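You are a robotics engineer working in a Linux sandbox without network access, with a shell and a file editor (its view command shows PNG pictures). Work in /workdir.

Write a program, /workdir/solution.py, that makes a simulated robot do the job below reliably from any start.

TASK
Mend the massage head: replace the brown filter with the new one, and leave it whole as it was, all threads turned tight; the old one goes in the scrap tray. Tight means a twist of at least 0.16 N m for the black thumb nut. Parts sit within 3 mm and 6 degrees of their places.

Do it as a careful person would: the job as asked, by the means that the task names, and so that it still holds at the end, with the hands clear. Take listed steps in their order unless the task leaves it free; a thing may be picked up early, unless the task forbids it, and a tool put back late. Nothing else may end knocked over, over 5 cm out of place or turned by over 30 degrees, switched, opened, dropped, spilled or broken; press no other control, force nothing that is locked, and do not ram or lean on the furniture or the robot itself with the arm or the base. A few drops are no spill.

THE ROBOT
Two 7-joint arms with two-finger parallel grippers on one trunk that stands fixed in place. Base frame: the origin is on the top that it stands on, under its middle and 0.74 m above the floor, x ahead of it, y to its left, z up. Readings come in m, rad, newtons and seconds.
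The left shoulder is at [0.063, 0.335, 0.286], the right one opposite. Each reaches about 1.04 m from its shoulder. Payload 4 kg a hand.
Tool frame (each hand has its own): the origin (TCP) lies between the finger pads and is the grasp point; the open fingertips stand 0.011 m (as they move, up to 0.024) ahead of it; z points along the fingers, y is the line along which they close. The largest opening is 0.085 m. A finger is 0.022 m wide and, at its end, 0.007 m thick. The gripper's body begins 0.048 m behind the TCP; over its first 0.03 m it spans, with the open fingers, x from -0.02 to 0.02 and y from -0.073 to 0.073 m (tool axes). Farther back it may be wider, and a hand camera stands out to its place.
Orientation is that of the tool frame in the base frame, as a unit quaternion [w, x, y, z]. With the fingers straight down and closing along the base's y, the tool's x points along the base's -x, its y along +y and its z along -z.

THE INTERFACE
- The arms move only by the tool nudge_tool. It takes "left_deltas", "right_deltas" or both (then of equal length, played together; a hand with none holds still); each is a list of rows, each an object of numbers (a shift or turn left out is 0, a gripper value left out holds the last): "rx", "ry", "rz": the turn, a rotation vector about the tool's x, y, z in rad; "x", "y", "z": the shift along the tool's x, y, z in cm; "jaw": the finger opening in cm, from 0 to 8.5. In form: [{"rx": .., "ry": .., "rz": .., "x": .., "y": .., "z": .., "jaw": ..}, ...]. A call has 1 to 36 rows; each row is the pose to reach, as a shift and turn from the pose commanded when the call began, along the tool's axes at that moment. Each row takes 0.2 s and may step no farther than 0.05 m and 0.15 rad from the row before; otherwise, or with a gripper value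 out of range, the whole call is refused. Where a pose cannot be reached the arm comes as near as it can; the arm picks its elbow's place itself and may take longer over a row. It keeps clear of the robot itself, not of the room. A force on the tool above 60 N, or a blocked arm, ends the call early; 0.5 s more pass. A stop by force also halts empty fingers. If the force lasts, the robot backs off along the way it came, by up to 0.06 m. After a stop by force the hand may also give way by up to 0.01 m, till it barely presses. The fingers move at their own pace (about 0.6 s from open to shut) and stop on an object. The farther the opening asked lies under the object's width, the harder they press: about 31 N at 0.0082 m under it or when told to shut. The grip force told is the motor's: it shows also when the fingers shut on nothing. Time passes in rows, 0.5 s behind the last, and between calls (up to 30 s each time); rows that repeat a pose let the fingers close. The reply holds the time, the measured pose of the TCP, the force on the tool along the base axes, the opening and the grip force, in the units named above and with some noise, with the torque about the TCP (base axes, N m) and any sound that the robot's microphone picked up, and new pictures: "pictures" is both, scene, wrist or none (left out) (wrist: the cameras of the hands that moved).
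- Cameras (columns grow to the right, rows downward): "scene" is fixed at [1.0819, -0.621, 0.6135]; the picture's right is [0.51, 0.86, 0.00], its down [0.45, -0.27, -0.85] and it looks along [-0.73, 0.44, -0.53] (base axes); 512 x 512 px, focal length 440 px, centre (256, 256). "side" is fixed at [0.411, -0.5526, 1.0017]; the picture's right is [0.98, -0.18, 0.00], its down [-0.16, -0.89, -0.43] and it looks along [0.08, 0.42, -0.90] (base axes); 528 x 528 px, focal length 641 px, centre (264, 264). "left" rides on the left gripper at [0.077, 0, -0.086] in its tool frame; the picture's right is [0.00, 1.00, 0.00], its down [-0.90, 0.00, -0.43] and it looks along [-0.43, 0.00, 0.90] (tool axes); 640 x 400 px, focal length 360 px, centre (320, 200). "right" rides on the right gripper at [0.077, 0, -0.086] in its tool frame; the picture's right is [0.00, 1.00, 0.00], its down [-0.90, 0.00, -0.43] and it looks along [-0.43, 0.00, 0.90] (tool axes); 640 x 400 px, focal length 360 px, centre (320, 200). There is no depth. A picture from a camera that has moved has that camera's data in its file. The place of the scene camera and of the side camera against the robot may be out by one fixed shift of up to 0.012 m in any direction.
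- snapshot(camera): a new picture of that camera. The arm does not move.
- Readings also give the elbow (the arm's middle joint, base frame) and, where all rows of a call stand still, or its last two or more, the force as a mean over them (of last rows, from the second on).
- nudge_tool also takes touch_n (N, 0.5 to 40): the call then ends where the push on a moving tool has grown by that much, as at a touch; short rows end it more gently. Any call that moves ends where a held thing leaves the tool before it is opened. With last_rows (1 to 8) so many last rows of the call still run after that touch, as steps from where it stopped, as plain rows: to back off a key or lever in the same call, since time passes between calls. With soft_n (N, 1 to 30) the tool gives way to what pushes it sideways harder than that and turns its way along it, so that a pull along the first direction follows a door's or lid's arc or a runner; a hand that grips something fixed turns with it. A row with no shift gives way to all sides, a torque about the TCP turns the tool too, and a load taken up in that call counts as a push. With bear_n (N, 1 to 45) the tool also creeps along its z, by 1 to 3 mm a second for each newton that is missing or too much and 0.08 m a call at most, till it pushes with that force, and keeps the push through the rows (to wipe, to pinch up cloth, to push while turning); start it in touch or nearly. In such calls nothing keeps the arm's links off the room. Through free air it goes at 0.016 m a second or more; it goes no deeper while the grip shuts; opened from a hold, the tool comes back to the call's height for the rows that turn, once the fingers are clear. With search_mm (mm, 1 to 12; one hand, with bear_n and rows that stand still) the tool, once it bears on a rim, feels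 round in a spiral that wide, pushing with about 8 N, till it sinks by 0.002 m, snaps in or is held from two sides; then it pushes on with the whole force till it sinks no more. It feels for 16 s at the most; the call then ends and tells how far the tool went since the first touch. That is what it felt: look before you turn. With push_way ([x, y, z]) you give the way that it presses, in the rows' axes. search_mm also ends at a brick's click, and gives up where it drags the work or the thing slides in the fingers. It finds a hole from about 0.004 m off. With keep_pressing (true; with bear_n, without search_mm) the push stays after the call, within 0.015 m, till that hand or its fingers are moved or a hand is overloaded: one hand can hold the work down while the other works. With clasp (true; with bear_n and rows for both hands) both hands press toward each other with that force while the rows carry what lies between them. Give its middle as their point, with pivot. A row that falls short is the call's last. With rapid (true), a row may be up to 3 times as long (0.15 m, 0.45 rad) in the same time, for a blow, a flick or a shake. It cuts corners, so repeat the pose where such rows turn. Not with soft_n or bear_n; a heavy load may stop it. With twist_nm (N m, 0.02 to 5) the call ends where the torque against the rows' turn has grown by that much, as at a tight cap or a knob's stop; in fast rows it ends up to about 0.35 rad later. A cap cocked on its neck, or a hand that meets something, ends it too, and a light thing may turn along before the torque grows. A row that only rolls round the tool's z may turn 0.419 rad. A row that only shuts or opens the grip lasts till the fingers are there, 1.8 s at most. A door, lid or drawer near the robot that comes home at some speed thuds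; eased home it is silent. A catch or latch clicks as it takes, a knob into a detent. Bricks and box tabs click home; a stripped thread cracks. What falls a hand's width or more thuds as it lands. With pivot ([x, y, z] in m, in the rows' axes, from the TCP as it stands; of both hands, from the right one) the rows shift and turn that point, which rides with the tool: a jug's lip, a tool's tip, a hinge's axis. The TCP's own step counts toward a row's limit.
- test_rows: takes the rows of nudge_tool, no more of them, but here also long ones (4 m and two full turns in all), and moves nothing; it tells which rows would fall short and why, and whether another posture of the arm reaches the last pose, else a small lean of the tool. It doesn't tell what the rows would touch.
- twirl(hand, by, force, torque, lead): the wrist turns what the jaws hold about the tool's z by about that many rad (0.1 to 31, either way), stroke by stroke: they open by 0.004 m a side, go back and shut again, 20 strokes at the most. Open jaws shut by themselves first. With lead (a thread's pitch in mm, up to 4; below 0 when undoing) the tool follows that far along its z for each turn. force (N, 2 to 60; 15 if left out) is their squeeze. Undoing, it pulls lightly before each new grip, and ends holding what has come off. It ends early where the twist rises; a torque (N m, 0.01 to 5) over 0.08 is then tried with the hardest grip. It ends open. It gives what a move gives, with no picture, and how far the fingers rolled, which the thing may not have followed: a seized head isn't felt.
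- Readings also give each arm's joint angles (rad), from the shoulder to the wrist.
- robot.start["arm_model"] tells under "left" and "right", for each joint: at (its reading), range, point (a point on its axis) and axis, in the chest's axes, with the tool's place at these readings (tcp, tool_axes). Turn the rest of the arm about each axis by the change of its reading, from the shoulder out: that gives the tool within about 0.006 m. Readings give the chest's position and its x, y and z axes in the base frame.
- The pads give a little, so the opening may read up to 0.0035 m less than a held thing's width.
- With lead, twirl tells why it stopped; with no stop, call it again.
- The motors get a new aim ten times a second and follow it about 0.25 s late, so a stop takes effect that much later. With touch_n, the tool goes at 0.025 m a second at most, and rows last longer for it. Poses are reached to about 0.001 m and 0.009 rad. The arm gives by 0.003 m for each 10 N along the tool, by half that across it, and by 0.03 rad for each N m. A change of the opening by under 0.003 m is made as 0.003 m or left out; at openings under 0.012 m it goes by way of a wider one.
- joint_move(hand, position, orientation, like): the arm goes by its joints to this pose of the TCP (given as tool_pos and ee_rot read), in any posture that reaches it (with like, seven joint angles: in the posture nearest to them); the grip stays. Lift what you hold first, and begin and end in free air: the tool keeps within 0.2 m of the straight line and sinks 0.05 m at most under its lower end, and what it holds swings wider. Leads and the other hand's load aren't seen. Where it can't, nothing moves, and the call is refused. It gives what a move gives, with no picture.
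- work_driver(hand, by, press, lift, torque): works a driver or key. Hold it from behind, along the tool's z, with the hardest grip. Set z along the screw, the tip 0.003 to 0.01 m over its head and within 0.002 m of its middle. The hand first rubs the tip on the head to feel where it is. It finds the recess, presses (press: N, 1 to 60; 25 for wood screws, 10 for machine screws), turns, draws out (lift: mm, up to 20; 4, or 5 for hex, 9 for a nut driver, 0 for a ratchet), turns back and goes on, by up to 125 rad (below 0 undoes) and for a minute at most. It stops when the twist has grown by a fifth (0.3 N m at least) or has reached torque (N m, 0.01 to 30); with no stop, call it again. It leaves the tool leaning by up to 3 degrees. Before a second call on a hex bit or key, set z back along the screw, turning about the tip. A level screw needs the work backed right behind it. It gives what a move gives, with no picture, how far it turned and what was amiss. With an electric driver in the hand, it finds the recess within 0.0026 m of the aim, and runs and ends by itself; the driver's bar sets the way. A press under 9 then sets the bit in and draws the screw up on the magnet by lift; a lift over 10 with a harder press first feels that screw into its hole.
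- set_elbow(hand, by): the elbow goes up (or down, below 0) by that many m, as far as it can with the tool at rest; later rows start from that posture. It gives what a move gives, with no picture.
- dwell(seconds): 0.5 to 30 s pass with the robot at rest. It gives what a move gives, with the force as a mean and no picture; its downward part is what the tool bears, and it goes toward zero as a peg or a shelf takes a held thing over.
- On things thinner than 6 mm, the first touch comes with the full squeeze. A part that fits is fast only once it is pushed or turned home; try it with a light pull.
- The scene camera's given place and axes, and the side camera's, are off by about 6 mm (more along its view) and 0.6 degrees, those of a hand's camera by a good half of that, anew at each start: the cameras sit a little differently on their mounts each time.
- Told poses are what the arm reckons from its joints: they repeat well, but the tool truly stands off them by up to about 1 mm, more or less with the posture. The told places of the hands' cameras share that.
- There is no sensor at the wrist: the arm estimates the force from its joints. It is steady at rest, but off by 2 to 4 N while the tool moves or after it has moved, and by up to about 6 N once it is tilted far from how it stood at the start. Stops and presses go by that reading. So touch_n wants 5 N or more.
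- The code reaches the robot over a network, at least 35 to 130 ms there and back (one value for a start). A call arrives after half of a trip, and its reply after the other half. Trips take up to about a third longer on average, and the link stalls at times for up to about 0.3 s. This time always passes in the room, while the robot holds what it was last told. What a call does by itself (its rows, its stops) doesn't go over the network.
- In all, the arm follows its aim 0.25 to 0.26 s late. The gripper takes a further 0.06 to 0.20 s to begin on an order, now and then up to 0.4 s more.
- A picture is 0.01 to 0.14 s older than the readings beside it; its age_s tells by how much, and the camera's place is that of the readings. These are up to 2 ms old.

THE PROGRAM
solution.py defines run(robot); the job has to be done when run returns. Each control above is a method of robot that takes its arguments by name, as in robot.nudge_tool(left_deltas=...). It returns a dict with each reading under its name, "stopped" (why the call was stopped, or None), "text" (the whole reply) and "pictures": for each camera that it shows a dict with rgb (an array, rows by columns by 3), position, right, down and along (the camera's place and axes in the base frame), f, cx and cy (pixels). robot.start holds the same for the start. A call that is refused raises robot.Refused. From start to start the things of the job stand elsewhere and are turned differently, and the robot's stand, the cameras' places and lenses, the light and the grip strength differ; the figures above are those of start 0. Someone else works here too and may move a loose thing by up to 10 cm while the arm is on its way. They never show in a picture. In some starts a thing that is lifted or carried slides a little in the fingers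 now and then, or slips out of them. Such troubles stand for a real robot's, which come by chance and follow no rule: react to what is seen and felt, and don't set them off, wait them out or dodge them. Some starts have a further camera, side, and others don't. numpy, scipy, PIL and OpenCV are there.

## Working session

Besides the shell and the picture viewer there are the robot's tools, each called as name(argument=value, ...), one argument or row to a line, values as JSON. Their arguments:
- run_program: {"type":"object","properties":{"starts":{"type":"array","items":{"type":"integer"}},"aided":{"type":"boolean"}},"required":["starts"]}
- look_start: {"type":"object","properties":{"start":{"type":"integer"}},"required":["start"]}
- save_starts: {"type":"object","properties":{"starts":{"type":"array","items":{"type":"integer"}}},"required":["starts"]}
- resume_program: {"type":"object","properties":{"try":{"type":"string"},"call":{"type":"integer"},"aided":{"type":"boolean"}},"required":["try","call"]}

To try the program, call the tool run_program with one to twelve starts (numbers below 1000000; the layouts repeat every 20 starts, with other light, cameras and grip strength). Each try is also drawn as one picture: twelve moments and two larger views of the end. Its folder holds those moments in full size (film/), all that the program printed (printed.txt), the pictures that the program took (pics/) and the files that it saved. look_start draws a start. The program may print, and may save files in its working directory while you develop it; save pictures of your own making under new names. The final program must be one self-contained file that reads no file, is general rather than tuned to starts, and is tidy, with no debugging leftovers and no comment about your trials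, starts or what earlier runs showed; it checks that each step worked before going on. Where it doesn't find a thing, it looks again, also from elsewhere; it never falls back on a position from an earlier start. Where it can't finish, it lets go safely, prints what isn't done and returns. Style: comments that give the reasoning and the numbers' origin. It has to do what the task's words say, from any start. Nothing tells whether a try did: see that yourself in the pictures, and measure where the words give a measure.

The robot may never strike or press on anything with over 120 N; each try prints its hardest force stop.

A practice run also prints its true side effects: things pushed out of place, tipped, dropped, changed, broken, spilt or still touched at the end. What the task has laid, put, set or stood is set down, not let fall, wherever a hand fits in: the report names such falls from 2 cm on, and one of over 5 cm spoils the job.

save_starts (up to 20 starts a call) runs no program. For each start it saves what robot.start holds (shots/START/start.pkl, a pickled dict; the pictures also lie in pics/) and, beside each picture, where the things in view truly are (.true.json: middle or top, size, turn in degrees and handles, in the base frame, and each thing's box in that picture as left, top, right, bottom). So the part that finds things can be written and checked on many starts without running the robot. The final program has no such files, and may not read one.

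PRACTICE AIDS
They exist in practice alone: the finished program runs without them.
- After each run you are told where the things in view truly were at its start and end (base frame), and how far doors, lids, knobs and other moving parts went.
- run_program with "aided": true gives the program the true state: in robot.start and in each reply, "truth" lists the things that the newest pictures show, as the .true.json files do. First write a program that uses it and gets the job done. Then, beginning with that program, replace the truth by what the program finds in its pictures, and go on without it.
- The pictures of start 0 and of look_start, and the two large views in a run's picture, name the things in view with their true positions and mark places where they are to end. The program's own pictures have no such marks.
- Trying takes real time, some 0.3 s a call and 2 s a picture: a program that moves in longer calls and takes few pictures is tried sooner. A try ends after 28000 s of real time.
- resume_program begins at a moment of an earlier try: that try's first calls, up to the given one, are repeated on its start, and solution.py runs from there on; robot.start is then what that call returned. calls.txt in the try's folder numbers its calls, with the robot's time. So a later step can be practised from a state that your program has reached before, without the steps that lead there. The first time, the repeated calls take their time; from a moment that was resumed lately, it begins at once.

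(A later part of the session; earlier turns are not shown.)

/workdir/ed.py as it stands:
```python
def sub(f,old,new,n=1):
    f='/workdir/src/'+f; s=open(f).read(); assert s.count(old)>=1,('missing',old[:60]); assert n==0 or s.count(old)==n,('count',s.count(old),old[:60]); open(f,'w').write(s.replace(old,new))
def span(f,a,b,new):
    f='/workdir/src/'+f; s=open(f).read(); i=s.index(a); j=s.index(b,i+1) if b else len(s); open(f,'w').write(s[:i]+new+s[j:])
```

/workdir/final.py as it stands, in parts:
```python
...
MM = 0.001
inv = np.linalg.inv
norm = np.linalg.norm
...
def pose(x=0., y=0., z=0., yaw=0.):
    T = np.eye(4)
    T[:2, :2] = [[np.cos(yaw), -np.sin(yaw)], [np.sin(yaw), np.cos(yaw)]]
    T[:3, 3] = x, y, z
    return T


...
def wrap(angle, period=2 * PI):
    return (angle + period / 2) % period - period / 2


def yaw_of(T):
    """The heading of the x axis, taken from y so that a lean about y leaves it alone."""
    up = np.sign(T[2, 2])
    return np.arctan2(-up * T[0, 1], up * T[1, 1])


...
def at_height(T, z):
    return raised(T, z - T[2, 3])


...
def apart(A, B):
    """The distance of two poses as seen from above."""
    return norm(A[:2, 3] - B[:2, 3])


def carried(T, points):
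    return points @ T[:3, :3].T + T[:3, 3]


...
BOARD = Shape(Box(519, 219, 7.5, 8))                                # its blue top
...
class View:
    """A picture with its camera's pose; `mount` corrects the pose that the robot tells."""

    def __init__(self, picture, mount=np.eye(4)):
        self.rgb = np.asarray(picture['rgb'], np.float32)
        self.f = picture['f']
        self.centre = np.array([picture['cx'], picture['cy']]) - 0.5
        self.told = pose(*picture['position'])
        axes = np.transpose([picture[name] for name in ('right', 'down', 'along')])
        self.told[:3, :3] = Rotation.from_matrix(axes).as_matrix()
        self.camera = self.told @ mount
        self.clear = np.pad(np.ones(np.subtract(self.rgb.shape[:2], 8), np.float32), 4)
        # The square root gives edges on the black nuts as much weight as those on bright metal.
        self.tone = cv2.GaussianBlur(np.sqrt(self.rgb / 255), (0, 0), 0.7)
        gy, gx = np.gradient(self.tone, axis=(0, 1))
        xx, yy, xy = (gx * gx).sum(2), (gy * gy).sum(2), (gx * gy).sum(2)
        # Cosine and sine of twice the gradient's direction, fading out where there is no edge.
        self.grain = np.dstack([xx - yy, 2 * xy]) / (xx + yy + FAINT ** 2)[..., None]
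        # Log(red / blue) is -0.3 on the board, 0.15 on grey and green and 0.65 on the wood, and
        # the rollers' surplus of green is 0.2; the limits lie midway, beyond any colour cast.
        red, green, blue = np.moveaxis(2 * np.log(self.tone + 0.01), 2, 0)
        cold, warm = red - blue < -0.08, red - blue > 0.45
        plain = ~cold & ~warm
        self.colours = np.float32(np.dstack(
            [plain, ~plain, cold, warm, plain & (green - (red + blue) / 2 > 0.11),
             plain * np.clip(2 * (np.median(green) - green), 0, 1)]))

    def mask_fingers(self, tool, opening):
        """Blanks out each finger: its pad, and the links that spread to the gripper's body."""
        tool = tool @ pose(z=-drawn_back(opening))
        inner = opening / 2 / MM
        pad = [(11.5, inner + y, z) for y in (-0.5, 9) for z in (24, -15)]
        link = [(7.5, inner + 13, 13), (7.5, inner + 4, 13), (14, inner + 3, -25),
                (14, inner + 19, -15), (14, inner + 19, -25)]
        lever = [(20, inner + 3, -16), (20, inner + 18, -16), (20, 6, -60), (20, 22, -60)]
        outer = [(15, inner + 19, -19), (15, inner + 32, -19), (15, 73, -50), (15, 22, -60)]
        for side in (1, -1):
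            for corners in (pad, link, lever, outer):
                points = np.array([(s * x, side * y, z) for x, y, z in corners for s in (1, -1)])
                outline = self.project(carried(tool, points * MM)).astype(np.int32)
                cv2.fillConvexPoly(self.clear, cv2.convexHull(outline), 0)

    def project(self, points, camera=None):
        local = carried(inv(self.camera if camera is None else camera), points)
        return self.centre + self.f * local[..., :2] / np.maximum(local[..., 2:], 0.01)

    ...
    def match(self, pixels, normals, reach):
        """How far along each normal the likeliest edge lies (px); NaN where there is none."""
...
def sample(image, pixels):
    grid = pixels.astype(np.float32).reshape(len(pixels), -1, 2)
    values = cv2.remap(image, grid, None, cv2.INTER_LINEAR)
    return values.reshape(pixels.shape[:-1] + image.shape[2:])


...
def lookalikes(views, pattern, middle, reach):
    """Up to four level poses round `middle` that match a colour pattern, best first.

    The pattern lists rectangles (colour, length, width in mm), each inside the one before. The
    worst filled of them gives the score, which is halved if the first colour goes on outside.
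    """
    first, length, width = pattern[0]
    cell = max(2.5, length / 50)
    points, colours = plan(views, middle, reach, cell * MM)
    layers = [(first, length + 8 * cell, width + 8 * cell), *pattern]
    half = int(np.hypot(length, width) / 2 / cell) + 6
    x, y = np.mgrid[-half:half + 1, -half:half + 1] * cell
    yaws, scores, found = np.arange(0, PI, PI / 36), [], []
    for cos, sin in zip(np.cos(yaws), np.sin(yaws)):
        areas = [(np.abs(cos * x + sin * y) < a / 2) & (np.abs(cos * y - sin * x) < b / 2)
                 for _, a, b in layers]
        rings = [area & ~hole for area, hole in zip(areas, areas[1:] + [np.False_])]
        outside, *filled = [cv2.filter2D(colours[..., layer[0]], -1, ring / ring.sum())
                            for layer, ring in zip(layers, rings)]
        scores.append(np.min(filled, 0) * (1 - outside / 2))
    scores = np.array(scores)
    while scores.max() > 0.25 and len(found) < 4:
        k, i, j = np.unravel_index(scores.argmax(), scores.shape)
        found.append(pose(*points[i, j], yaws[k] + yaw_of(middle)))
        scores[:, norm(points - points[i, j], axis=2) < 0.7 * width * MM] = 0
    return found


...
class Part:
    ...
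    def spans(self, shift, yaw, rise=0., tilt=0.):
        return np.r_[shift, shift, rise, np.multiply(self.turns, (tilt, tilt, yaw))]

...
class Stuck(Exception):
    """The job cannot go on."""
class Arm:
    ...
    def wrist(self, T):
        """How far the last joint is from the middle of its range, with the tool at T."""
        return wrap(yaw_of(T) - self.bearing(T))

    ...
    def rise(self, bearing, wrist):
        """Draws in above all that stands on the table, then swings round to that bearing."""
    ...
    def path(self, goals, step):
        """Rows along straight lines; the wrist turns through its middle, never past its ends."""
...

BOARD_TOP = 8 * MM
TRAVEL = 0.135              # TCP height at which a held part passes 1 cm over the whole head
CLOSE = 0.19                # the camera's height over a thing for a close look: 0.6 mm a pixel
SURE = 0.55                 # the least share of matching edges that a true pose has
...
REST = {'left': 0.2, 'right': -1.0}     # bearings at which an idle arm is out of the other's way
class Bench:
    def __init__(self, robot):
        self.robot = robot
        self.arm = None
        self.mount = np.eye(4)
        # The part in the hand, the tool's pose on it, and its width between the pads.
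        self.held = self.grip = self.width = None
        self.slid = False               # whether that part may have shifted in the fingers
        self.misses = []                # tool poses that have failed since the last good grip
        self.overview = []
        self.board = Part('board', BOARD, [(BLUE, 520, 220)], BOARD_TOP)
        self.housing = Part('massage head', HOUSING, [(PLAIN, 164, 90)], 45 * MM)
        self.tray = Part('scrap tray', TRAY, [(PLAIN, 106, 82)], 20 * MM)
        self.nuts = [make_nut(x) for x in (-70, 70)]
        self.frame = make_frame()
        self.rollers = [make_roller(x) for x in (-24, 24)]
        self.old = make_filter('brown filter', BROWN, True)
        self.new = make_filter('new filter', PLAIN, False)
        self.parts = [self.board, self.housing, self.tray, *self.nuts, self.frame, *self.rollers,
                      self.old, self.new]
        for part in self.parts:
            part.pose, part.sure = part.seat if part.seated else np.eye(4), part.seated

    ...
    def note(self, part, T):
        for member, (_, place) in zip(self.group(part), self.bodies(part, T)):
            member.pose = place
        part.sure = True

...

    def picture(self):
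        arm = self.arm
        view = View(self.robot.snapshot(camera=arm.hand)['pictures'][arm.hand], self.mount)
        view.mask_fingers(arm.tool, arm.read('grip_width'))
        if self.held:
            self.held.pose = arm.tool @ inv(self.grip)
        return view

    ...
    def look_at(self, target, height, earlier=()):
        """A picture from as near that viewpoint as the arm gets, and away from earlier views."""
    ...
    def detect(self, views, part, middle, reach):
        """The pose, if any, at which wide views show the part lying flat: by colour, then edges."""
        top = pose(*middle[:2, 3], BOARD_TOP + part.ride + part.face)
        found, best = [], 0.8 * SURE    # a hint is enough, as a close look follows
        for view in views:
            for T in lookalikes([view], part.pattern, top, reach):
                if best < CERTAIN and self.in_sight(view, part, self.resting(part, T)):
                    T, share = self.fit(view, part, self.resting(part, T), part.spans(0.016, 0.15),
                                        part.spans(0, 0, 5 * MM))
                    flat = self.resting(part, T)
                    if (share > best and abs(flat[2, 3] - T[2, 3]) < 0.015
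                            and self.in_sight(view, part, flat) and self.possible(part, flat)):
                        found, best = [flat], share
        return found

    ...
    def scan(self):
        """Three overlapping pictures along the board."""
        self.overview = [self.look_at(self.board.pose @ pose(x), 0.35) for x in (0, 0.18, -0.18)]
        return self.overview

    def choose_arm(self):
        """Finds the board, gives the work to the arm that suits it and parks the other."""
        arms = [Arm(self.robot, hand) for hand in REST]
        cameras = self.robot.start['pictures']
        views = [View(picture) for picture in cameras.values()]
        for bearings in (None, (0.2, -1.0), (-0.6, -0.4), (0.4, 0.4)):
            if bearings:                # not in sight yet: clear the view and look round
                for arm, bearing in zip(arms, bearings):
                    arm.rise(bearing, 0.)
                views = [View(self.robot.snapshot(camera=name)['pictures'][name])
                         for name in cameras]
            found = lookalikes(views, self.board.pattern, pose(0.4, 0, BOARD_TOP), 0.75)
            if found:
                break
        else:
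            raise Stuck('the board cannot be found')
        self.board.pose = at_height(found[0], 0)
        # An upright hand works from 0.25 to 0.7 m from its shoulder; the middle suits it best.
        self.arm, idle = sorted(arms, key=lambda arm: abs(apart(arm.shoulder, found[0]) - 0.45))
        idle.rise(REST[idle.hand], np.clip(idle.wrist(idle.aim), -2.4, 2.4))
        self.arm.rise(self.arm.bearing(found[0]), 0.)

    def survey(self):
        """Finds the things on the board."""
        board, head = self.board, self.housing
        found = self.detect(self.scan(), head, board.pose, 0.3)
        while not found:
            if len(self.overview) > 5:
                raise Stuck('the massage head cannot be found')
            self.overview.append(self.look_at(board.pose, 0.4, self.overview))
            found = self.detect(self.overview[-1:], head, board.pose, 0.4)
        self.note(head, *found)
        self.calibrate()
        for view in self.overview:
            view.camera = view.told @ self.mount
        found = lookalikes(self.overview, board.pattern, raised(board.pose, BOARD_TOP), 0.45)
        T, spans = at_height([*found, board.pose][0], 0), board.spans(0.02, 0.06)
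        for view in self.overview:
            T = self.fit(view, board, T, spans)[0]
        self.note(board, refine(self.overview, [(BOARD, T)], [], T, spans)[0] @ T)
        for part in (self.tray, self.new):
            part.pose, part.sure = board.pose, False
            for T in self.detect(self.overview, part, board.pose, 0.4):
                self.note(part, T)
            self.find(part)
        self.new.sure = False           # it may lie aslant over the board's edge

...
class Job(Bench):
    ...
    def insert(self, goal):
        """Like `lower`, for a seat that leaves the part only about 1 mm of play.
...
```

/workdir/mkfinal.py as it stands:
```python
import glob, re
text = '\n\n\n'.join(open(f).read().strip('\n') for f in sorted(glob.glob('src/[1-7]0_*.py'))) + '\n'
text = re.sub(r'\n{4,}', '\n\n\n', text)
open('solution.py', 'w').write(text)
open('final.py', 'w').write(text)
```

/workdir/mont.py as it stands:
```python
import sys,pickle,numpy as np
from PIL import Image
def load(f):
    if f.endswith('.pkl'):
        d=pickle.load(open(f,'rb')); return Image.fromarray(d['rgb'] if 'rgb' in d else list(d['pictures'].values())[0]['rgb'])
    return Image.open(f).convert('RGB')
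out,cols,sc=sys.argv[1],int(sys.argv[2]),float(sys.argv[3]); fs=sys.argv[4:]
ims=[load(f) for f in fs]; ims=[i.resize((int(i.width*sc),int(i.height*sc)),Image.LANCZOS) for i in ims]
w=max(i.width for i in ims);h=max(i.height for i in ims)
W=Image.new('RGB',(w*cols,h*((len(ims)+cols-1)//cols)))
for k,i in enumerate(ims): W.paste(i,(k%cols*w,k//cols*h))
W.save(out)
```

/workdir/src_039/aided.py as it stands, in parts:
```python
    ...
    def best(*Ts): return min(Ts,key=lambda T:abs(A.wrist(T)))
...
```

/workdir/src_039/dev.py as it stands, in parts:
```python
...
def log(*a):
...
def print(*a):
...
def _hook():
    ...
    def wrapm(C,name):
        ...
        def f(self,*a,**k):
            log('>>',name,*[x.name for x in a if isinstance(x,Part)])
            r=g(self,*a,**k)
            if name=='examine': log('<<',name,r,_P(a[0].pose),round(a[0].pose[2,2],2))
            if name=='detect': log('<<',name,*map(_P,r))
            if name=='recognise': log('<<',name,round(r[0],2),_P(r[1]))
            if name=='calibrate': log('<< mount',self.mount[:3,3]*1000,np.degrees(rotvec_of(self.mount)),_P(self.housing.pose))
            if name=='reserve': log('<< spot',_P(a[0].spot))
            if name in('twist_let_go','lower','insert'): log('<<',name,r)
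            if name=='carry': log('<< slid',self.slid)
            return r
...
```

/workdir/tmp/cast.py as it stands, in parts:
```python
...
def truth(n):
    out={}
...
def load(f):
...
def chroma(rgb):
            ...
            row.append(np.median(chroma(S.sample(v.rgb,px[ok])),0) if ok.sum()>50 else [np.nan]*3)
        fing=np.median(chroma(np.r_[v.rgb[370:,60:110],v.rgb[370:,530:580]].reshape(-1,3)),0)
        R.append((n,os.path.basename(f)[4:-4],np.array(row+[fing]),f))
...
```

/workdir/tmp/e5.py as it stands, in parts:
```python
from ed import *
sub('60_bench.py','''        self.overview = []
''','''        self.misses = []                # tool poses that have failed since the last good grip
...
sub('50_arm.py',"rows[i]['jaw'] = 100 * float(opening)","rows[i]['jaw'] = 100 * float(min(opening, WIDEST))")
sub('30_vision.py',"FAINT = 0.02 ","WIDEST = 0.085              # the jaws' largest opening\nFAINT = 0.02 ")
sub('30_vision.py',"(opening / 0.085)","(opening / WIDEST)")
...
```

```bash
cd /workdir && sed -i 's/v.rgb\[370:,530:580\]/v.rgb[370:,-110:-60]/' tmp/cast.py && ./py tmp/cast.py
```

```text
scene 39
  board rb [-0.36 -0.35 -0.29  0.01  0.08] g [0.   0.01 0.03 0.05 0.09] lum [-0.79 -0.64 -0.3 ]
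  wood rb [0.38 0.54 0.61 0.71 0.76] g [0.04 0.05 0.06 0.09 0.13] lum [-0.55 -0.39 -0.05]
  frame rb [-0.03 -0.01  0.04  0.16  0.17] g [-0.02 -0.01  0.01  0.03  0.05] lum [-1.17 -0.8  -0.42]
  finger rb [0.1  0.21 0.42 0.57 0.61] g [0.01 0.01 0.03 0.06 0.09] lum [-0.59 -0.39 -0.02]
  wood - board rb [0.52 0.57 0.91 0.95 0.97] g [0.02 0.03 0.04 0.04 0.1 ]
  frame - board rb [-0.05 -0.    0.35  0.39  0.4 ] g [-0.03 -0.03 -0.02 -0.02 -0.01]
  finger - board rb [0.25 0.35 0.71 0.83 0.84] g [-0.01 -0.01  0.    0.03  0.03]
hand 39
  board rb [-0.42 -0.36 -0.27 -0.2  -0.04] g [0.01 0.01 0.03 0.05 0.07] lum [-0.9  -0.64 -0.44]
  wood rb [0.48 0.5  0.6  0.7  0.71] g [0.05 0.05 0.06 0.09 0.12] lum [-0.59 -0.39 -0.18]
  frame rb [-0.06 -0.03  0.08  0.17  0.31] g [-0.02 -0.02  0.    0.02  0.03] lum [-1.03 -0.68 -0.46]
  finger rb [0.25 0.26 0.38 0.53 0.66] g [0.   0.01 0.04 0.07 0.08] lum [-2.48 -2.02 -1.57]
  wood - board rb [0.74 0.81 0.89 0.93 0.97] g [0.02 0.02 0.03 0.05 0.09]
  frame - board rb [0.33 0.33 0.35 0.37 0.38] g [-0.04 -0.03 -0.03 -0.03 -0.02]
  finger - board rb [0.6  0.62 0.67 0.73 0.74] g [-0.02 -0.01  0.    0.03  0.03]
202 [-0.42  0.5  -0.06  0.25] [0.07 0.09 0.03 0.07]
206 [-0.37  0.6   0.    0.3 ] [ 0.02  0.05 -0.01  0.01]
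218 [-0.36  0.55 -0.01  0.3 ] [0.04 0.07 0.01 0.03]
112 [-0.36  0.49 -0.03  0.26] [ 0.02  0.05 -0.01  0.  ]
116 [-0.36  0.5  -0.03  0.26] [0.05 0.08 0.02 0.04]
307 [-0.36  0.53  0.01  0.33] [ 0.02  0.05 -0.01  0.04]
208 [-0.21  0.59  0.14  0.45] [0.04 0.12 0.02 0.06]
310 [-0.21  0.62  0.14  0.44] [0.03 0.07 0.   0.03]
129 [-0.2   0.69  0.15  0.53] [0.04 0.08 0.02 0.07]
133 [-0.2   0.69  0.17  0.41] [ 0.02  0.06 -0.01  0.01]
115 [-0.17  0.69  0.18  0.54] [ 0.01  0.06 -0.02  0.02]
302 [-0.04  0.7   0.31  0.66] [ 0.01  0.09 -0.02  0.01]
```

save_starts(
  starts=[400,401,402,403,404,405,406,407,408,409,410,411,412,413,414,415,416,418,419,302],
)

```text
shots/400: start.pkl, pics/000_scene.true.json, pics/000_right.true.json, pics/000_left.true.json, pics/000_side.true.json
shots/401: start.pkl, pics/000_scene.true.json, pics/000_right.true.json, pics/000_left.true.json, pics/000_side.true.json
shots/402: start.pkl, pics/000_scene.true.json, pics/000_right.true.json, pics/000_left.true.json, pics/000_side.true.json
shots/403: start.pkl, pics/000_scene.true.json, pics/000_right.true.json, pics/000_left.true.json, pics/000_side.true.json
shots/404: start.pkl, pics/000_scene.true.json, pics/000_right.true.json, pics/000_left.true.json, pics/000_side.true.json
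shots/405: start.pkl, pics/000_scene.true.json, pics/000_right.true.json, pics/000_left.true.json, pics/000_side.true.json
shots/406: start.pkl, pics/000_scene.true.json, pics/000_right.true.json, pics/000_left.true.json, pics/000_side.true.json
shots/407: start.pkl, pics/000_scene.true.json, pics/000_right.true.json, pics/000_left.true.json, pics/000_side.true.json
shots/408: start.pkl, pics/000_scene.true.json, pics/000_right.true.json, pics/000_left.true.json, pics/000_side.true.json
shots/409: start.pkl, pics/000_scene.true.json, pics/000_right.true.json, pics/000_left.true.json, pics/000_side.true.json
shots/410: start.pkl, pics/000_scene.true.json, pics/000_right.true.json, pics/000_left.true.json, pics/000_side.true.json
shots/411: start.pkl, pics/000_scene.true.json, pics/000_right.true.json, pics/000_left.true.json, pics/000_side.true.json
shots/412: start.pkl, pics/000_scene.true.json, pics/000_right.true.json, pics/000_left.true.json, pics/000_side.true.json
shots/413: start.pkl, pics/000_scene.true.json, pics/000_right.true.json, pics/000_left.true.json, pics/000_side.true.json
shots/414: start.pkl, pics/000_scene.true.json, pics/000_right.true.json, pics/000_left.true.json, pics/000_side.true.json
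shots/415: start.pkl, pics/000_scene.true.json, pics/000_right.true.json, pics/000_left.true.json, pics/000_side.true.json
shots/416: start.pkl, pics/000_scene.true.json, pics/000_right.true.json, pics/000_left.true.json, pics/000_side.true.json
shots/418: start.pkl, pics/000_scene.true.json, pics/000_right.true.json, pics/000_left.true.json, pics/000_side.true.json
shots/419: start.pkl, pics/000_scene.true.json, pics/000_right.true.json, pics/000_left.true.json, pics/000_side.true.json
shots/302: start.pkl, pics/000_scene.true.json, pics/000_right.true.json, pics/000_left.true.json, pics/000_side.true.json
```

save_starts(
  starts=[420,421,422,423,424,425,426,427,428,429,430,431,432,433,434,435,436,438,439,440],
)

```text
shots/420: start.pkl, pics/000_scene.true.json, pics/000_right.true.json, pics/000_left.true.json, pics/000_side.true.json
shots/421: start.pkl, pics/000_scene.true.json, pics/000_right.true.json, pics/000_left.true.json, pics/000_side.true.json
shots/422: start.pkl, pics/000_scene.true.json, pics/000_right.true.json, pics/000_left.true.json, pics/000_side.true.json
shots/423: start.pkl, pics/000_scene.true.json, pics/000_right.true.json, pics/000_left.true.json, pics/000_side.true.json
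shots/424: start.pkl, pics/000_scene.true.json, pics/000_right.true.json, pics/000_left.true.json, pics/000_side.true.json
shots/425: start.pkl, pics/000_scene.true.json, pics/000_right.true.json, pics/000_left.true.json, pics/000_side.true.json
shots/426: start.pkl, pics/000_scene.true.json, pics/000_right.true.json, pics/000_left.true.json, pics/000_side.true.json
shots/427: start.pkl, pics/000_scene.true.json, pics/000_right.true.json, pics/000_left.true.json, pics/000_side.true.json
shots/428: start.pkl, pics/000_scene.true.json, pics/000_right.true.json, pics/000_left.true.json, pics/000_side.true.json
shots/429: start.pkl, pics/000_scene.true.json, pics/000_right.true.json, pics/000_left.true.json, pics/000_side.true.json
shots/430: start.pkl, pics/000_scene.true.json, pics/000_right.true.json, pics/000_left.true.json, pics/000_side.true.json
shots/431: start.pkl, pics/000_scene.true.json, pics/000_right.true.json, pics/000_left.true.json, pics/000_side.true.json
shots/432: start.pkl, pics/000_scene.true.json, pics/000_right.true.json, pics/000_left.true.json, pics/000_side.true.json
shots/433: start.pkl, pics/000_scene.true.json, pics/000_right.true.json, pics/000_left.true.json, pics/000_side.true.json
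shots/434: start.pkl, pics/000_scene.true.json, pics/000_right.true.json, pics/000_left.true.json, pics/000_side.true.json
shots/435: start.pkl, pics/000_scene.true.json, pics/000_right.true.json, pics/000_left.true.json, pics/000_side.true.json
shots/436: start.pkl, pics/000_scene.true.json, pics/000_right.true.json, pics/000_left.true.json, pics/000_side.true.json
shots/438: start.pkl, pics/000_scene.true.json, pics/000_right.true.json, pics/000_left.true.json, pics/000_side.true.json
shots/439: start.pkl, pics/000_scene.true.json, pics/000_right.true.json, pics/000_left.true.json, pics/000_side.true.json
shots/440: start.pkl, pics/000_scene.true.json, pics/000_right.true.json, pics/000_left.true.json, pics/000_side.true.json
```

save_starts(
  starts=[441,442,443,444,445,446,447,448,449,450,451,452,453,454,455,456,458,459,460,461],
)

```text
shots/441: start.pkl, pics/000_scene.true.json, pics/000_right.true.json, pics/000_left.true.json, pics/000_side.true.json
shots/442: start.pkl, pics/000_scene.true.json, pics/000_right.true.json, pics/000_left.true.json, pics/000_side.true.json
shots/443: start.pkl, pics/000_scene.true.json, pics/000_right.true.json, pics/000_left.true.json, pics/000_side.true.json
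shots/444: start.pkl, pics/000_scene.true.json, pics/000_right.true.json, pics/000_left.true.json, pics/000_side.true.json
shots/445: start.pkl, pics/000_scene.true.json, pics/000_right.true.json, pics/000_left.true.json, pics/000_side.true.json
shots/446: start.pkl, pics/000_scene.true.json, pics/000_right.true.json, pics/000_left.true.json, pics/000_side.true.json
shots/447: start.pkl, pics/000_scene.true.json, pics/000_right.true.json, pics/000_left.true.json, pics/000_side.true.json
shots/448: start.pkl, pics/000_scene.true.json, pics/000_right.true.json, pics/000_left.true.json, pics/000_side.true.json
shots/449: start.pkl, pics/000_scene.true.json, pics/000_right.true.json, pics/000_left.true.json, pics/000_side.true.json
shots/450: start.pkl, pics/000_scene.true.json, pics/000_right.true.json, pics/000_left.true.json, pics/000_side.true.json
shots/451: start.pkl, pics/000_scene.true.json, pics/000_right.true.json, pics/000_left.true.json, pics/000_side.true.json
shots/452: start.pkl, pics/000_scene.true.json, pics/000_right.true.json, pics/000_left.true.json, pics/000_side.true.json
shots/453: start.pkl, pics/000_scene.true.json, pics/000_right.true.json, pics/000_left.true.json, pics/000_side.true.json
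shots/454: start.pkl, pics/000_scene.true.json, pics/000_right.true.json, pics/000_left.true.json, pics/000_side.true.json
shots/455: start.pkl, pics/000_scene.true.json, pics/000_right.true.json, pics/000_left.true.json, pics/000_side.true.json
shots/456: start.pkl, pics/000_scene.true.json, pics/000_right.true.json, pics/000_left.true.json, pics/000_side.true.json
shots/458: start.pkl, pics/000_scene.true.json, pics/000_right.true.json, pics/000_left.true.json, pics/000_side.true.json
shots/459: start.pkl, pics/000_scene.true.json, pics/000_right.true.json, pics/000_left.true.json, pics/000_side.true.json
shots/460: start.pkl, pics/000_scene.true.json, pics/000_right.true.json, pics/000_left.true.json, pics/000_side.true.json
shots/461: start.pkl, pics/000_scene.true.json, pics/000_right.true.json, pics/000_left.true.json, pics/000_side.true.json
```

save_starts(
  starts=[462,463,464,465,466,467,468,469,470,471,472,473,474,475,476,478,479,480,481,482],
)

```text
shots/462: start.pkl, pics/000_scene.true.json, pics/000_right.true.json, pics/000_left.true.json, pics/000_side.true.json
shots/463: start.pkl, pics/000_scene.true.json, pics/000_right.true.json, pics/000_left.true.json, pics/000_side.true.json
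shots/464: start.pkl, pics/000_scene.true.json, pics/000_right.true.json, pics/000_left.true.json, pics/000_side.true.json
shots/465: start.pkl, pics/000_scene.true.json, pics/000_right.true.json, pics/000_left.true.json, pics/000_side.true.json
shots/466: start.pkl, pics/000_scene.true.json, pics/000_right.true.json, pics/000_left.true.json, pics/000_side.true.json
shots/467: start.pkl, pics/000_scene.true.json, pics/000_right.true.json, pics/000_left.true.json, pics/000_side.true.json
shots/468: start.pkl, pics/000_scene.true.json, pics/000_right.true.json, pics/000_left.true.json, pics/000_side.true.json
shots/469: start.pkl, pics/000_scene.true.json, pics/000_right.true.json, pics/000_left.true.json, pics/000_side.true.json
shots/470: start.pkl, pics/000_scene.true.json, pics/000_right.true.json, pics/000_left.true.json, pics/000_side.true.json
shots/471: start.pkl, pics/000_scene.true.json, pics/000_right.true.json, pics/000_left.true.json, pics/000_side.true.json
shots/472: start.pkl, pics/000_scene.true.json, pics/000_right.true.json, pics/000_left.true.json, pics/000_side.true.json
shots/473: start.pkl, pics/000_scene.true.json, pics/000_right.true.json, pics/000_left.true.json, pics/000_side.true.json
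shots/474: start.pkl, pics/000_scene.true.json, pics/000_right.true.json, pics/000_left.true.json, pics/000_side.true.json
shots/475: start.pkl, pics/000_scene.true.json, pics/000_right.true.json, pics/000_left.true.json, pics/000_side.true.json
shots/476: start.pkl, pics/000_scene.true.json, pics/000_right.true.json, pics/000_left.true.json, pics/000_side.true.json
shots/478: start.pkl, pics/000_scene.true.json, pics/000_right.true.json, pics/000_left.true.json, pics/000_side.true.json
shots/479: start.pkl, pics/000_scene.true.json, pics/000_right.true.json, pics/000_left.true.json, pics/000_side.true.json
shots/480: start.pkl, pics/000_scene.true.json, pics/000_right.true.json, pics/000_left.true.json, pics/000_side.true.json
shots/481: start.pkl, pics/000_scene.true.json, pics/000_right.true.json, pics/000_left.true.json, pics/000_side.true.json
shots/482: start.pkl, pics/000_scene.true.json, pics/000_right.true.json, pics/000_left.true.json, pics/000_side.true.json
```

save_starts(
  starts=[483,484,485,486,487,488,489,490,491,492,493,494,495,496,498,499,500,501,502,503],
)

```text
shots/483: start.pkl, pics/000_scene.true.json, pics/000_right.true.json, pics/000_left.true.json, pics/000_side.true.json
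shots/484: start.pkl, pics/000_scene.true.json, pics/000_right.true.json, pics/000_left.true.json, pics/000_side.true.json
shots/485: start.pkl, pics/000_scene.true.json, pics/000_right.true.json, pics/000_left.true.json, pics/000_side.true.json
shots/486: start.pkl, pics/000_scene.true.json, pics/000_right.true.json, pics/000_left.true.json, pics/000_side.true.json
shots/487: start.pkl, pics/000_scene.true.json, pics/000_right.true.json, pics/000_left.true.json, pics/000_side.true.json
shots/488: start.pkl, pics/000_scene.true.json, pics/000_right.true.json, pics/000_left.true.json, pics/000_side.true.json
shots/489: start.pkl, pics/000_scene.true.json, pics/000_right.true.json, pics/000_left.true.json, pics/000_side.true.json
shots/490: start.pkl, pics/000_scene.true.json, pics/000_right.true.json, pics/000_left.true.json, pics/000_side.true.json
shots/491: start.pkl, pics/000_scene.true.json, pics/000_right.true.json, pics/000_left.true.json, pics/000_side.true.json
shots/492: start.pkl, pics/000_scene.true.json, pics/000_right.true.json, pics/000_left.true.json, pics/000_side.true.json
shots/493: start.pkl, pics/000_scene.true.json, pics/000_right.true.json, pics/000_left.true.json, pics/000_side.true.json
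shots/494: start.pkl, pics/000_scene.true.json, pics/000_right.true.json, pics/000_left.true.json, pics/000_side.true.json
shots/495: start.pkl, pics/000_scene.true.json, pics/000_right.true.json, pics/000_left.true.json, pics/000_side.true.json
shots/496: start.pkl, pics/000_scene.true.json, pics/000_right.true.json, pics/000_left.true.json, pics/000_side.true.json
shots/498: start.pkl, pics/000_scene.true.json, pics/000_right.true.json, pics/000_left.true.json, pics/000_side.true.json
shots/499: start.pkl, pics/000_scene.true.json, pics/000_right.true.json, pics/000_left.true.json, pics/000_side.true.json
shots/500: start.pkl, pics/000_scene.true.json, pics/000_right.true.json, pics/000_left.true.json, pics/000_side.true.json
shots/501: start.pkl, pics/000_scene.true.json, pics/000_right.true.json, pics/000_left.true.json, pics/000_side.true.json
shots/502: start.pkl, pics/000_scene.true.json, pics/000_right.true.json, pics/000_left.true.json, pics/000_side.true.json
shots/503: start.pkl, pics/000_scene.true.json, pics/000_right.true.json, pics/000_left.true.json, pics/000_side.true.json
```

```bash
cd /workdir && cat > tmp/cast2.py <<'EOF'
import sys,json,glob,re,pickle,numpy as np,cv2,os
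sys.path.insert(0,'tmp')
from cast import *
R=[]
for d in glob.glob('shots/*'):
    n=int(d[6:]); st=pickle.load(open(d+'/start.pkl','rb')); t=truth(n)
    B=S.pose(*t['service board']['centre'][:2],.008,np.radians(t['service board']['yaw']))
    class Rb: start=st
    arms=[S.Arm(Rb,h) for h in S.REST]; hand=sorted(arms,key=lambda arm: abs(S.apart(arm.shoulder,B)-.45))[0].hand
    for c,p in st['pictures'].items():
        rgb=np.float32(p['rgb']); ch=chroma(cv2.blur(rgb,(3,3)))
        g=rgb.mean(2); hp=g-cv2.GaussianBlur(g,(0,0),1.2)
        noise=np.percentile(np.sqrt(cv2.blur(hp*hp,(15,15))),25)
        a=np.hypot(*np.gradient(g)); b=np.hypot(*np.gradient(cv2.GaussianBlur(g,(0,0),1.5)))
        sharp=np.percentile(a,99.7)/np.percentile(b,99.7)
        fing=np.median(np.r_[ch[370:,60:110],ch[370:,-110:-60]].reshape(-1,3),0)
        R.append((n,c,c==hand,np.r_[fing,np.median(ch[...,2]),(rgb.max(2)>250).mean(),noise,sharp]))
pickle.dump(R,open('tmp/cast2.pkl','wb'))
np.set_printoptions(precision=2,suppress=True,linewidth=200)
H=[r for r in R if r[1] in('left','right')]; A=np.array([r[3] for r in H]); W=[r for r in H if r[2]]
for i,k in enumerate('finger_rb finger_g finger_lum lum clipped noise sharp'.split()):
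    s=sorted(W,key=lambda r:r[3][i])
    print(k,np.percentile(A[:,i],[0,2,10,50,90,98,100]),'working hand: low',[(r[0],round(float(r[3][i]),2)) for r in s[:3]],'high',[(r[0],round(float(r[3][i]),2)) for r in s[-3:]])
L={(r[0],r[1]):r[3] for r in H}; ns=sorted({r[0] for r in H})
print('corr',[round(np.corrcoef([L[n,'left'][i] for n in ns],[L[n,'right'][i] for n in ns])[0,1],2) for i in range(7)])
print(sum('side' in [r[1] for r in R if r[0]==n] for n in ns),len(ns))
EOF
./py tmp/cast2.py
```

```text
finger_rb [0.11 0.15 0.22 0.33 0.45 0.55 0.63] working hand: low [(413, 0.13), (5, 0.15), (495, 0.18)] high [(432, 0.55), (456, 0.56), (302, 0.63)]
finger_g [-0.03 -0.01  0.01  0.02  0.05  0.06  0.07] working hand: low [(475, -0.03), (440, -0.01), (424, -0.01)] high [(432, 0.06), (425, 0.06), (423, 0.07)]
finger_lum [-2.59 -2.38 -2.29 -2.05 -1.8  -1.65 -1.59] working hand: low [(446, -2.45), (11, -2.38), (403, -2.37)] high [(8, -1.64), (489, -1.63), (495, -1.61)]
lum [-0.69 -0.64 -0.58 -0.46 -0.34 -0.26 -0.2 ] working hand: low [(414, -0.66), (11, -0.63), (456, -0.63)] high [(426, -0.23), (495, -0.22), (431, -0.2)]
clipped [0.   0.   0.   0.   0.05 0.26 0.38] working hand: low [(487, 0.0), (408, 0.0), (403, 0.0)] high [(426, 0.25), (431, 0.26), (302, 0.38)]
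noise [0.55 0.6  0.72 1.05 1.73 1.89 1.98] working hand: low [(453, 0.55), (408, 0.57), (458, 0.61)] high [(467, 1.92), (494, 1.93), (411, 1.98)]
sharp [1.48 1.6  1.74 2.25 2.86 3.29 3.45] working hand: low [(424, 1.48), (491, 1.52), (416, 1.55)] high [(433, 3.12), (468, 3.18), (405, 3.22)]
corr [np.float64(0.51), np.float64(0.53), np.float64(0.66), np.float64(0.41), np.float64(-0.05), np.float64(-0.01), np.float64(0.0)]
119 119
```

```bash
cd /workdir && cp final.py final_040.py && cat > tmp/e7.py <<'EOF'
from ed import *
V='30_vision.py'
sub(V,'''    """A picture with its camera's pose; `mount` corrects the pose that the robot tells."""

    def __init__(self, picture, mount=np.eye(4)):
''','''    """A picture with its camera's pose; `mount` corrects that pose, and `cast` the hues."""

    def __init__(self, picture, mount=np.eye(4), cast=(0, 0)):
''')
span(V,"        # Log(red / blue) is -0.3","    def mask_fingers",'''        red, green, blue = np.moveaxis(2 * np.log(self.tone + 0.01), 2, 0)
        # Red burns out on wood and on white, where it is as far above green as green above blue.
        burnt = self.tone[..., 0] > 0.98
        red[burnt] = np.maximum(red, 2 * green - blue)[burnt]
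        self.hues = np.dstack([red - blue, green - (red + blue) / 2])
        # Without a cast, warmth is -0.3 on the board, 0.15 on grey and green and 0.65 on the
        # wood, and the rollers' greenness is 0.2. The limits lie midway.
        warmth, greenness = np.moveaxis(self.hues - cast, 2, 0)
        cold, warm = (warmth < -0.08) & ~burnt, warmth > 0.45
        plain = ~cold & ~warm
        self.colours = np.float32(np.dstack(
            [plain, ~plain, cold, warm, plain & (greenness > 0.11),
             plain * np.clip(2 * (np.median(green) - green), 0, 1)]))

''')
sub(V,'"""Up to four level poses round `middle` that match a colour pattern, best first.','"""Up to four (score, level pose) round `middle` that match a colour pattern, best first.')
sub(V,"found.append(pose(*points[i, j], yaws[k] + yaw_of(middle)))","found.append((scores.max(), pose(*points[i, j], yaws[k] + yaw_of(middle))))")
B='60_bench.py'
sub(B,"BOARD_TOP = 8 * MM\n","BOARD_TOP = 8 * MM\nBOARD_HUES = -0.29, 0.03    # its warmth and greenness without a cast, see `View`\n")
sub(B,"        self.mount = np.eye(4)\n","        self.mount, self.cast = np.eye(4), (0, 0)       # the hand camera's errors\n")
sub(B,"        view = View(self.robot.snapshot(camera=arm.hand)['pictures'][arm.hand], self.mount)\n","        view = View(self.snapshot(arm.hand), self.mount, self.cast)\n")
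sub(B,"    def picture(self):\n","    def snapshot(self, camera):\n        return self.robot.snapshot(camera=camera)['pictures'][camera]\n\n    def picture(self):\n")
sub(B,"for T in lookalikes(","for _, T in lookalikes(",2)
span(B,"        views = [View(picture) for picture in cameras.values()]","    def survey",'''        pictures = cameras.values()
        for bearings in (None, (0.2, -1.0), (-0.6, -0.4), (0.4, 0.4)):
            if bearings:                # not in sight yet: clear the view and look round
                for arm, bearing in zip(arms, bearings):
                    arm.rise(bearing, 0.)
                pictures = [self.snapshot(name) for name in cameras]
            found = []
            for warmth in (0, 0.15, -0.15, 0.3):    # the cast of the light isn't known yet
                views = [View(picture, cast=(warmth, 0)) for picture in pictures]
                found += lookalikes(views, self.board.pattern, pose(0.4, 0, BOARD_TOP), 0.75)
            if found:
                break
        else:
            raise Stuck('the board cannot be found')
        self.board.pose = T = at_height(max(found, key=lambda match: match[0])[1], 0)
        # An upright hand works from 0.25 to 0.7 m from its shoulder; the middle suits it best.
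        self.arm, idle = sorted(arms, key=lambda arm: abs(apart(arm.shoulder, T) - 0.45))
        idle.rise(REST[idle.hand], np.clip(idle.wrist(idle.aim), -2.4, 2.4))
        self.arm.rise(self.arm.bearing(T), 0.)

    def balance(self):
        """Learns the colour cast of the hand camera and the light from the board's blue."""
        view = self.look_at(self.board.pose, 0.35)
        grid = np.mgrid[-1:1:50j, -1:1:20j, 1:2].reshape(3, -1).T * BOARD.high
        pixels = view.project(carried(self.board.pose, grid))
        hues = sample(view.hues, pixels)[sample(view.clear, pixels) > 0.99]
        # The things on the board hide less than half of it, and all of them are warmer.
        self.cast = np.median(hues[hues[:, 0] <= np.median(hues[:, 0])], 0) - BOARD_HUES

''')
sub(B,"        board, head = self.board, self.housing\n        found = self.detect(self.scan()","        board, head = self.board, self.housing\n        self.balance()\n        found = self.detect(self.scan()")
sub(B,"T, spans = at_height([*found, board.pose][0], 0), board.spans(0.02, 0.06)","T, spans = at_height(found[0][1] if found else board.pose, 0), board.spans(0.02, 0.06)")
sub('dev.py',"'<< mount',","'<< cast',self.cast,'mount',")
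EOF
./py tmp/e7.py && python3 mkfinal.py && awk 'length>100' solution.py
cat > tmp/b2.py <<'EOF'
import sys,glob,pickle,time,numpy as np
sys.path.insert(0,'tmp')
from cast import *
rng=np.random.default_rng(1)
def tint(p,w,b=0):
    return dict(p,rgb=np.uint8(np.clip(p['rgb']*np.exp(np.array([w/2,0,-w/2])+b),0,255)))
S.Arm.rise=lambda *a:None
res={}
for d in sorted(glob.glob('shots/*'))[int(sys.argv[1])::4]:
    n=int(d[6:]); st=pickle.load(open(d+'/start.pkl','rb')); t=truth(n)
    B=S.pose(*t['service board']['centre'][:2],.008,np.radians(t['service board']['yaw']))
    for mode in('all','noside','warm','cold'):
        P={c:p for c,p in st['pictures'].items() if mode=='all' or c!='side'}
        if mode in('warm','cold'): P={c:tint(p,(.2 if mode=='warm' else -.2)+rng.normal(0,.04),rng.normal(0,.1)) for c,p in P.items()}
        class Rb:
            start=dict(st,pictures=P)
            def snapshot(camera): raise S.Stuck('look')
        j=S.Job(Rb)
        try: j.choose_arm(); e=(S.apart(j.board.pose,B)*1000,np.degrees(abs(S.wrap(S.yaw_of(j.board.pose)-S.yaw_of(B),np.pi))))
        except S.Stuck: e=(-1,-1)
        res.setdefault(mode,[]).append((round(e[0]),round(e[1]),n))
for m,r in res.items(): print(m,len(r),'none',[x[2] for x in r if x[0]<0],'median',np.median([x[0] for x in r]),'worst',sorted(r)[-4:])
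EOF
(time ./py tmp/b2.py 0) > tmp/da.txt 2>&1 & ./py tmp/b2.py 1; wait; cat tmp/da.txt
```

```text
all 30 none [] median 6.0 worst [(13, 2, 427), (19, 2, 8), (20, 0, 435), (28, 0, 1)]
noside 30 none [] median 8.0 worst [(17, 0, 444), (20, 0, 435), (28, 0, 1), (28, 3, 8)]
warm 30 none [] median 8.0 worst [(17, 0, 444), (21, 1, 414), (28, 0, 1), (28, 3, 8)]
cold 30 none [] median 8.0 worst [(20, 0, 435), (21, 1, 469), (28, 0, 1), (28, 3, 8)]
all 30 none [] median 9.5 worst [(13, 3, 472), (14, 0, 481), (14, 1, 0), (15, 1, 489)]
noside 30 none [] median 8.0 worst [(15, 3, 430), (18, 2, 468), (20, 0, 481), (33, 1, 3)]
warm 30 none [] median 8.0 worst [(17, 1, 476), (18, 2, 468), (20, 0, 481), (33, 1, 3)]
cold 30 none [] median 8.0 worst [(18, 2, 468), (20, 0, 481), (22, 3, 413), (33, 1, 3)]

real	1m27.129s
user	1m23.035s
sys	0m2.077s
```

```bash
cd /workdir && cat > tmp/b3.py <<'EOF'
import sys,glob,pickle,time,numpy as np
sys.path.insert(0,'tmp')
from cast import *
def tint(p,w,b=0):
    return dict(p,rgb=np.uint8(np.clip(p['rgb']*np.exp(np.array([w/2,0,-w/2])+b),0,255)))
R=[r for r in pickle.load(open('tmp/cast.pkl','rb')) if r[1]!='scene']
CAM=S.pose(.077,0,-.086); CAM[:3,:3]=S.Rotation.from_matrix(np.transpose([[0,1,0],[-.9,0,-.43],[-.43,0,.9]])).as_matrix()
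def mk(p,cast):
    v=S.View(p,cast=cast); v.mask_fingers(v.camera@S.inv(CAM),.085); return v
rows=[];bad=[];casts=[]
for n,c,col,f in R[int(sys.argv[1])::2]:
    d=f.split('/pics')[0]; t=truth(n)
    fs=[f for f in sorted(glob.glob(d+'/pics/*.png')) if not os.path.basename(f).startswith('000')][:3]
    w0,b0=col[0,0]+.27,col[0,2]+.64
    for mode,(w,b) in dict(asis=(w0,b0),warmbright=(.28,.25),warmdark=(.28,-.3),coldbright=(-.25,.25),colddark=(-.25,-.3)).items():
        P=[tint(load(f),w-w0,b-b0) for f in fs]
        j=S.Job(None); j.board.pose=S.pose(*t['service board']['centre'][:2],0,np.radians(t['service board']['yaw']))@S.pose(.02,.015)
        j.look_at=lambda *a:mk(P[0],(0,0)); j.balance(); casts.append(j.cast[0]-w)
        views=[mk(p,j.cast) for p in P]
        for part,name in((j.housing,'grey sealing frame'),(j.tray,'scrap tray'),(j.new,'new filter')):
            T=j.detect(views,part,j.board.pose,.3 if part is j.housing else .4)
            e=S.norm(T[0][:2,3]-t[name]['centre'][:2]) if T else 9
            if T: j.note(part,T[0])
            if e>.015: bad.append((n,mode,name,round(float(e),3)))
        if (n,mode) in((302,'asis'),(202,'coldbright'),(304,'warmbright')):
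            c=views[2].colours
            im=np.uint8(c[...,[S.BROWN]]*[200,120,0]+c[...,[S.BLUE]]*[0,80,255]+c[...,[S.PLAIN]]*[128,128,128]+c[...,[S.GREEN]]*[0,120,0])
            Image.fromarray(np.hstack([P[2]['rgb'],im])).save(f'tmp/cl_{n}.png')
print('cast err',np.percentile(casts,[0,50,100]).round(2)); print(bad)
EOF
./py tmp/b3.py 0 > tmp/da.txt 2>&1 & ./py tmp/b3.py 1; wait; cat tmp/da.txt; ./py mont.py tmp/c302.png 1 0.8 tmp/cl_*.png
```

```text
Still running in the background as job /tmp/bash_jobs.1000/fd6543696858 (pid 5512).
```

View /workdir/tmp/c302.png

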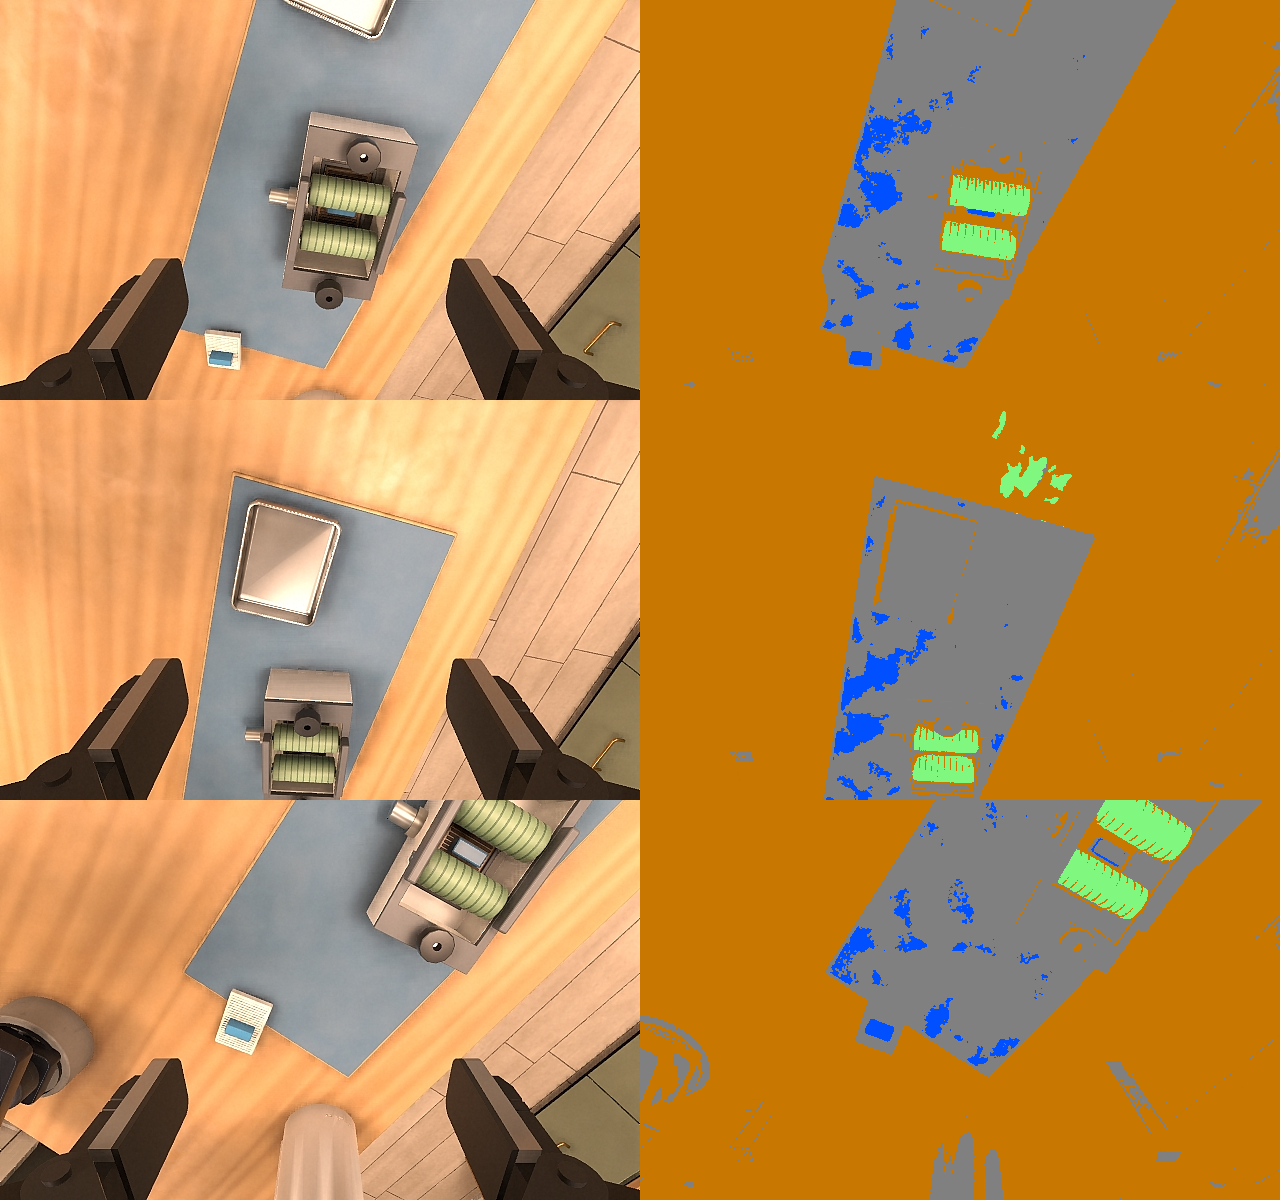

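```bash
cat /tmp/bash_jobs.1000/fd6543696858/stdout /tmp/bash_jobs.1000/fd6543696858/stderr
```

```text
Traceback (most recent call last):
  File "/workdir/tmp/b3.py", line 22, in <module>
    e=S.norm(T[0][:2,3]-t[name]['centre'][:2]) if T else 9
                        ~^^^^^^
KeyError: 'scrap tray'
Traceback (most recent call last):
  File "/workdir/tmp/b3.py", line 22, in <module>
    e=S.norm(T[0][:2,3]-t[name]['centre'][:2]) if T else 9
                        ~^^^^^^
KeyError: 'scrap tray'
```

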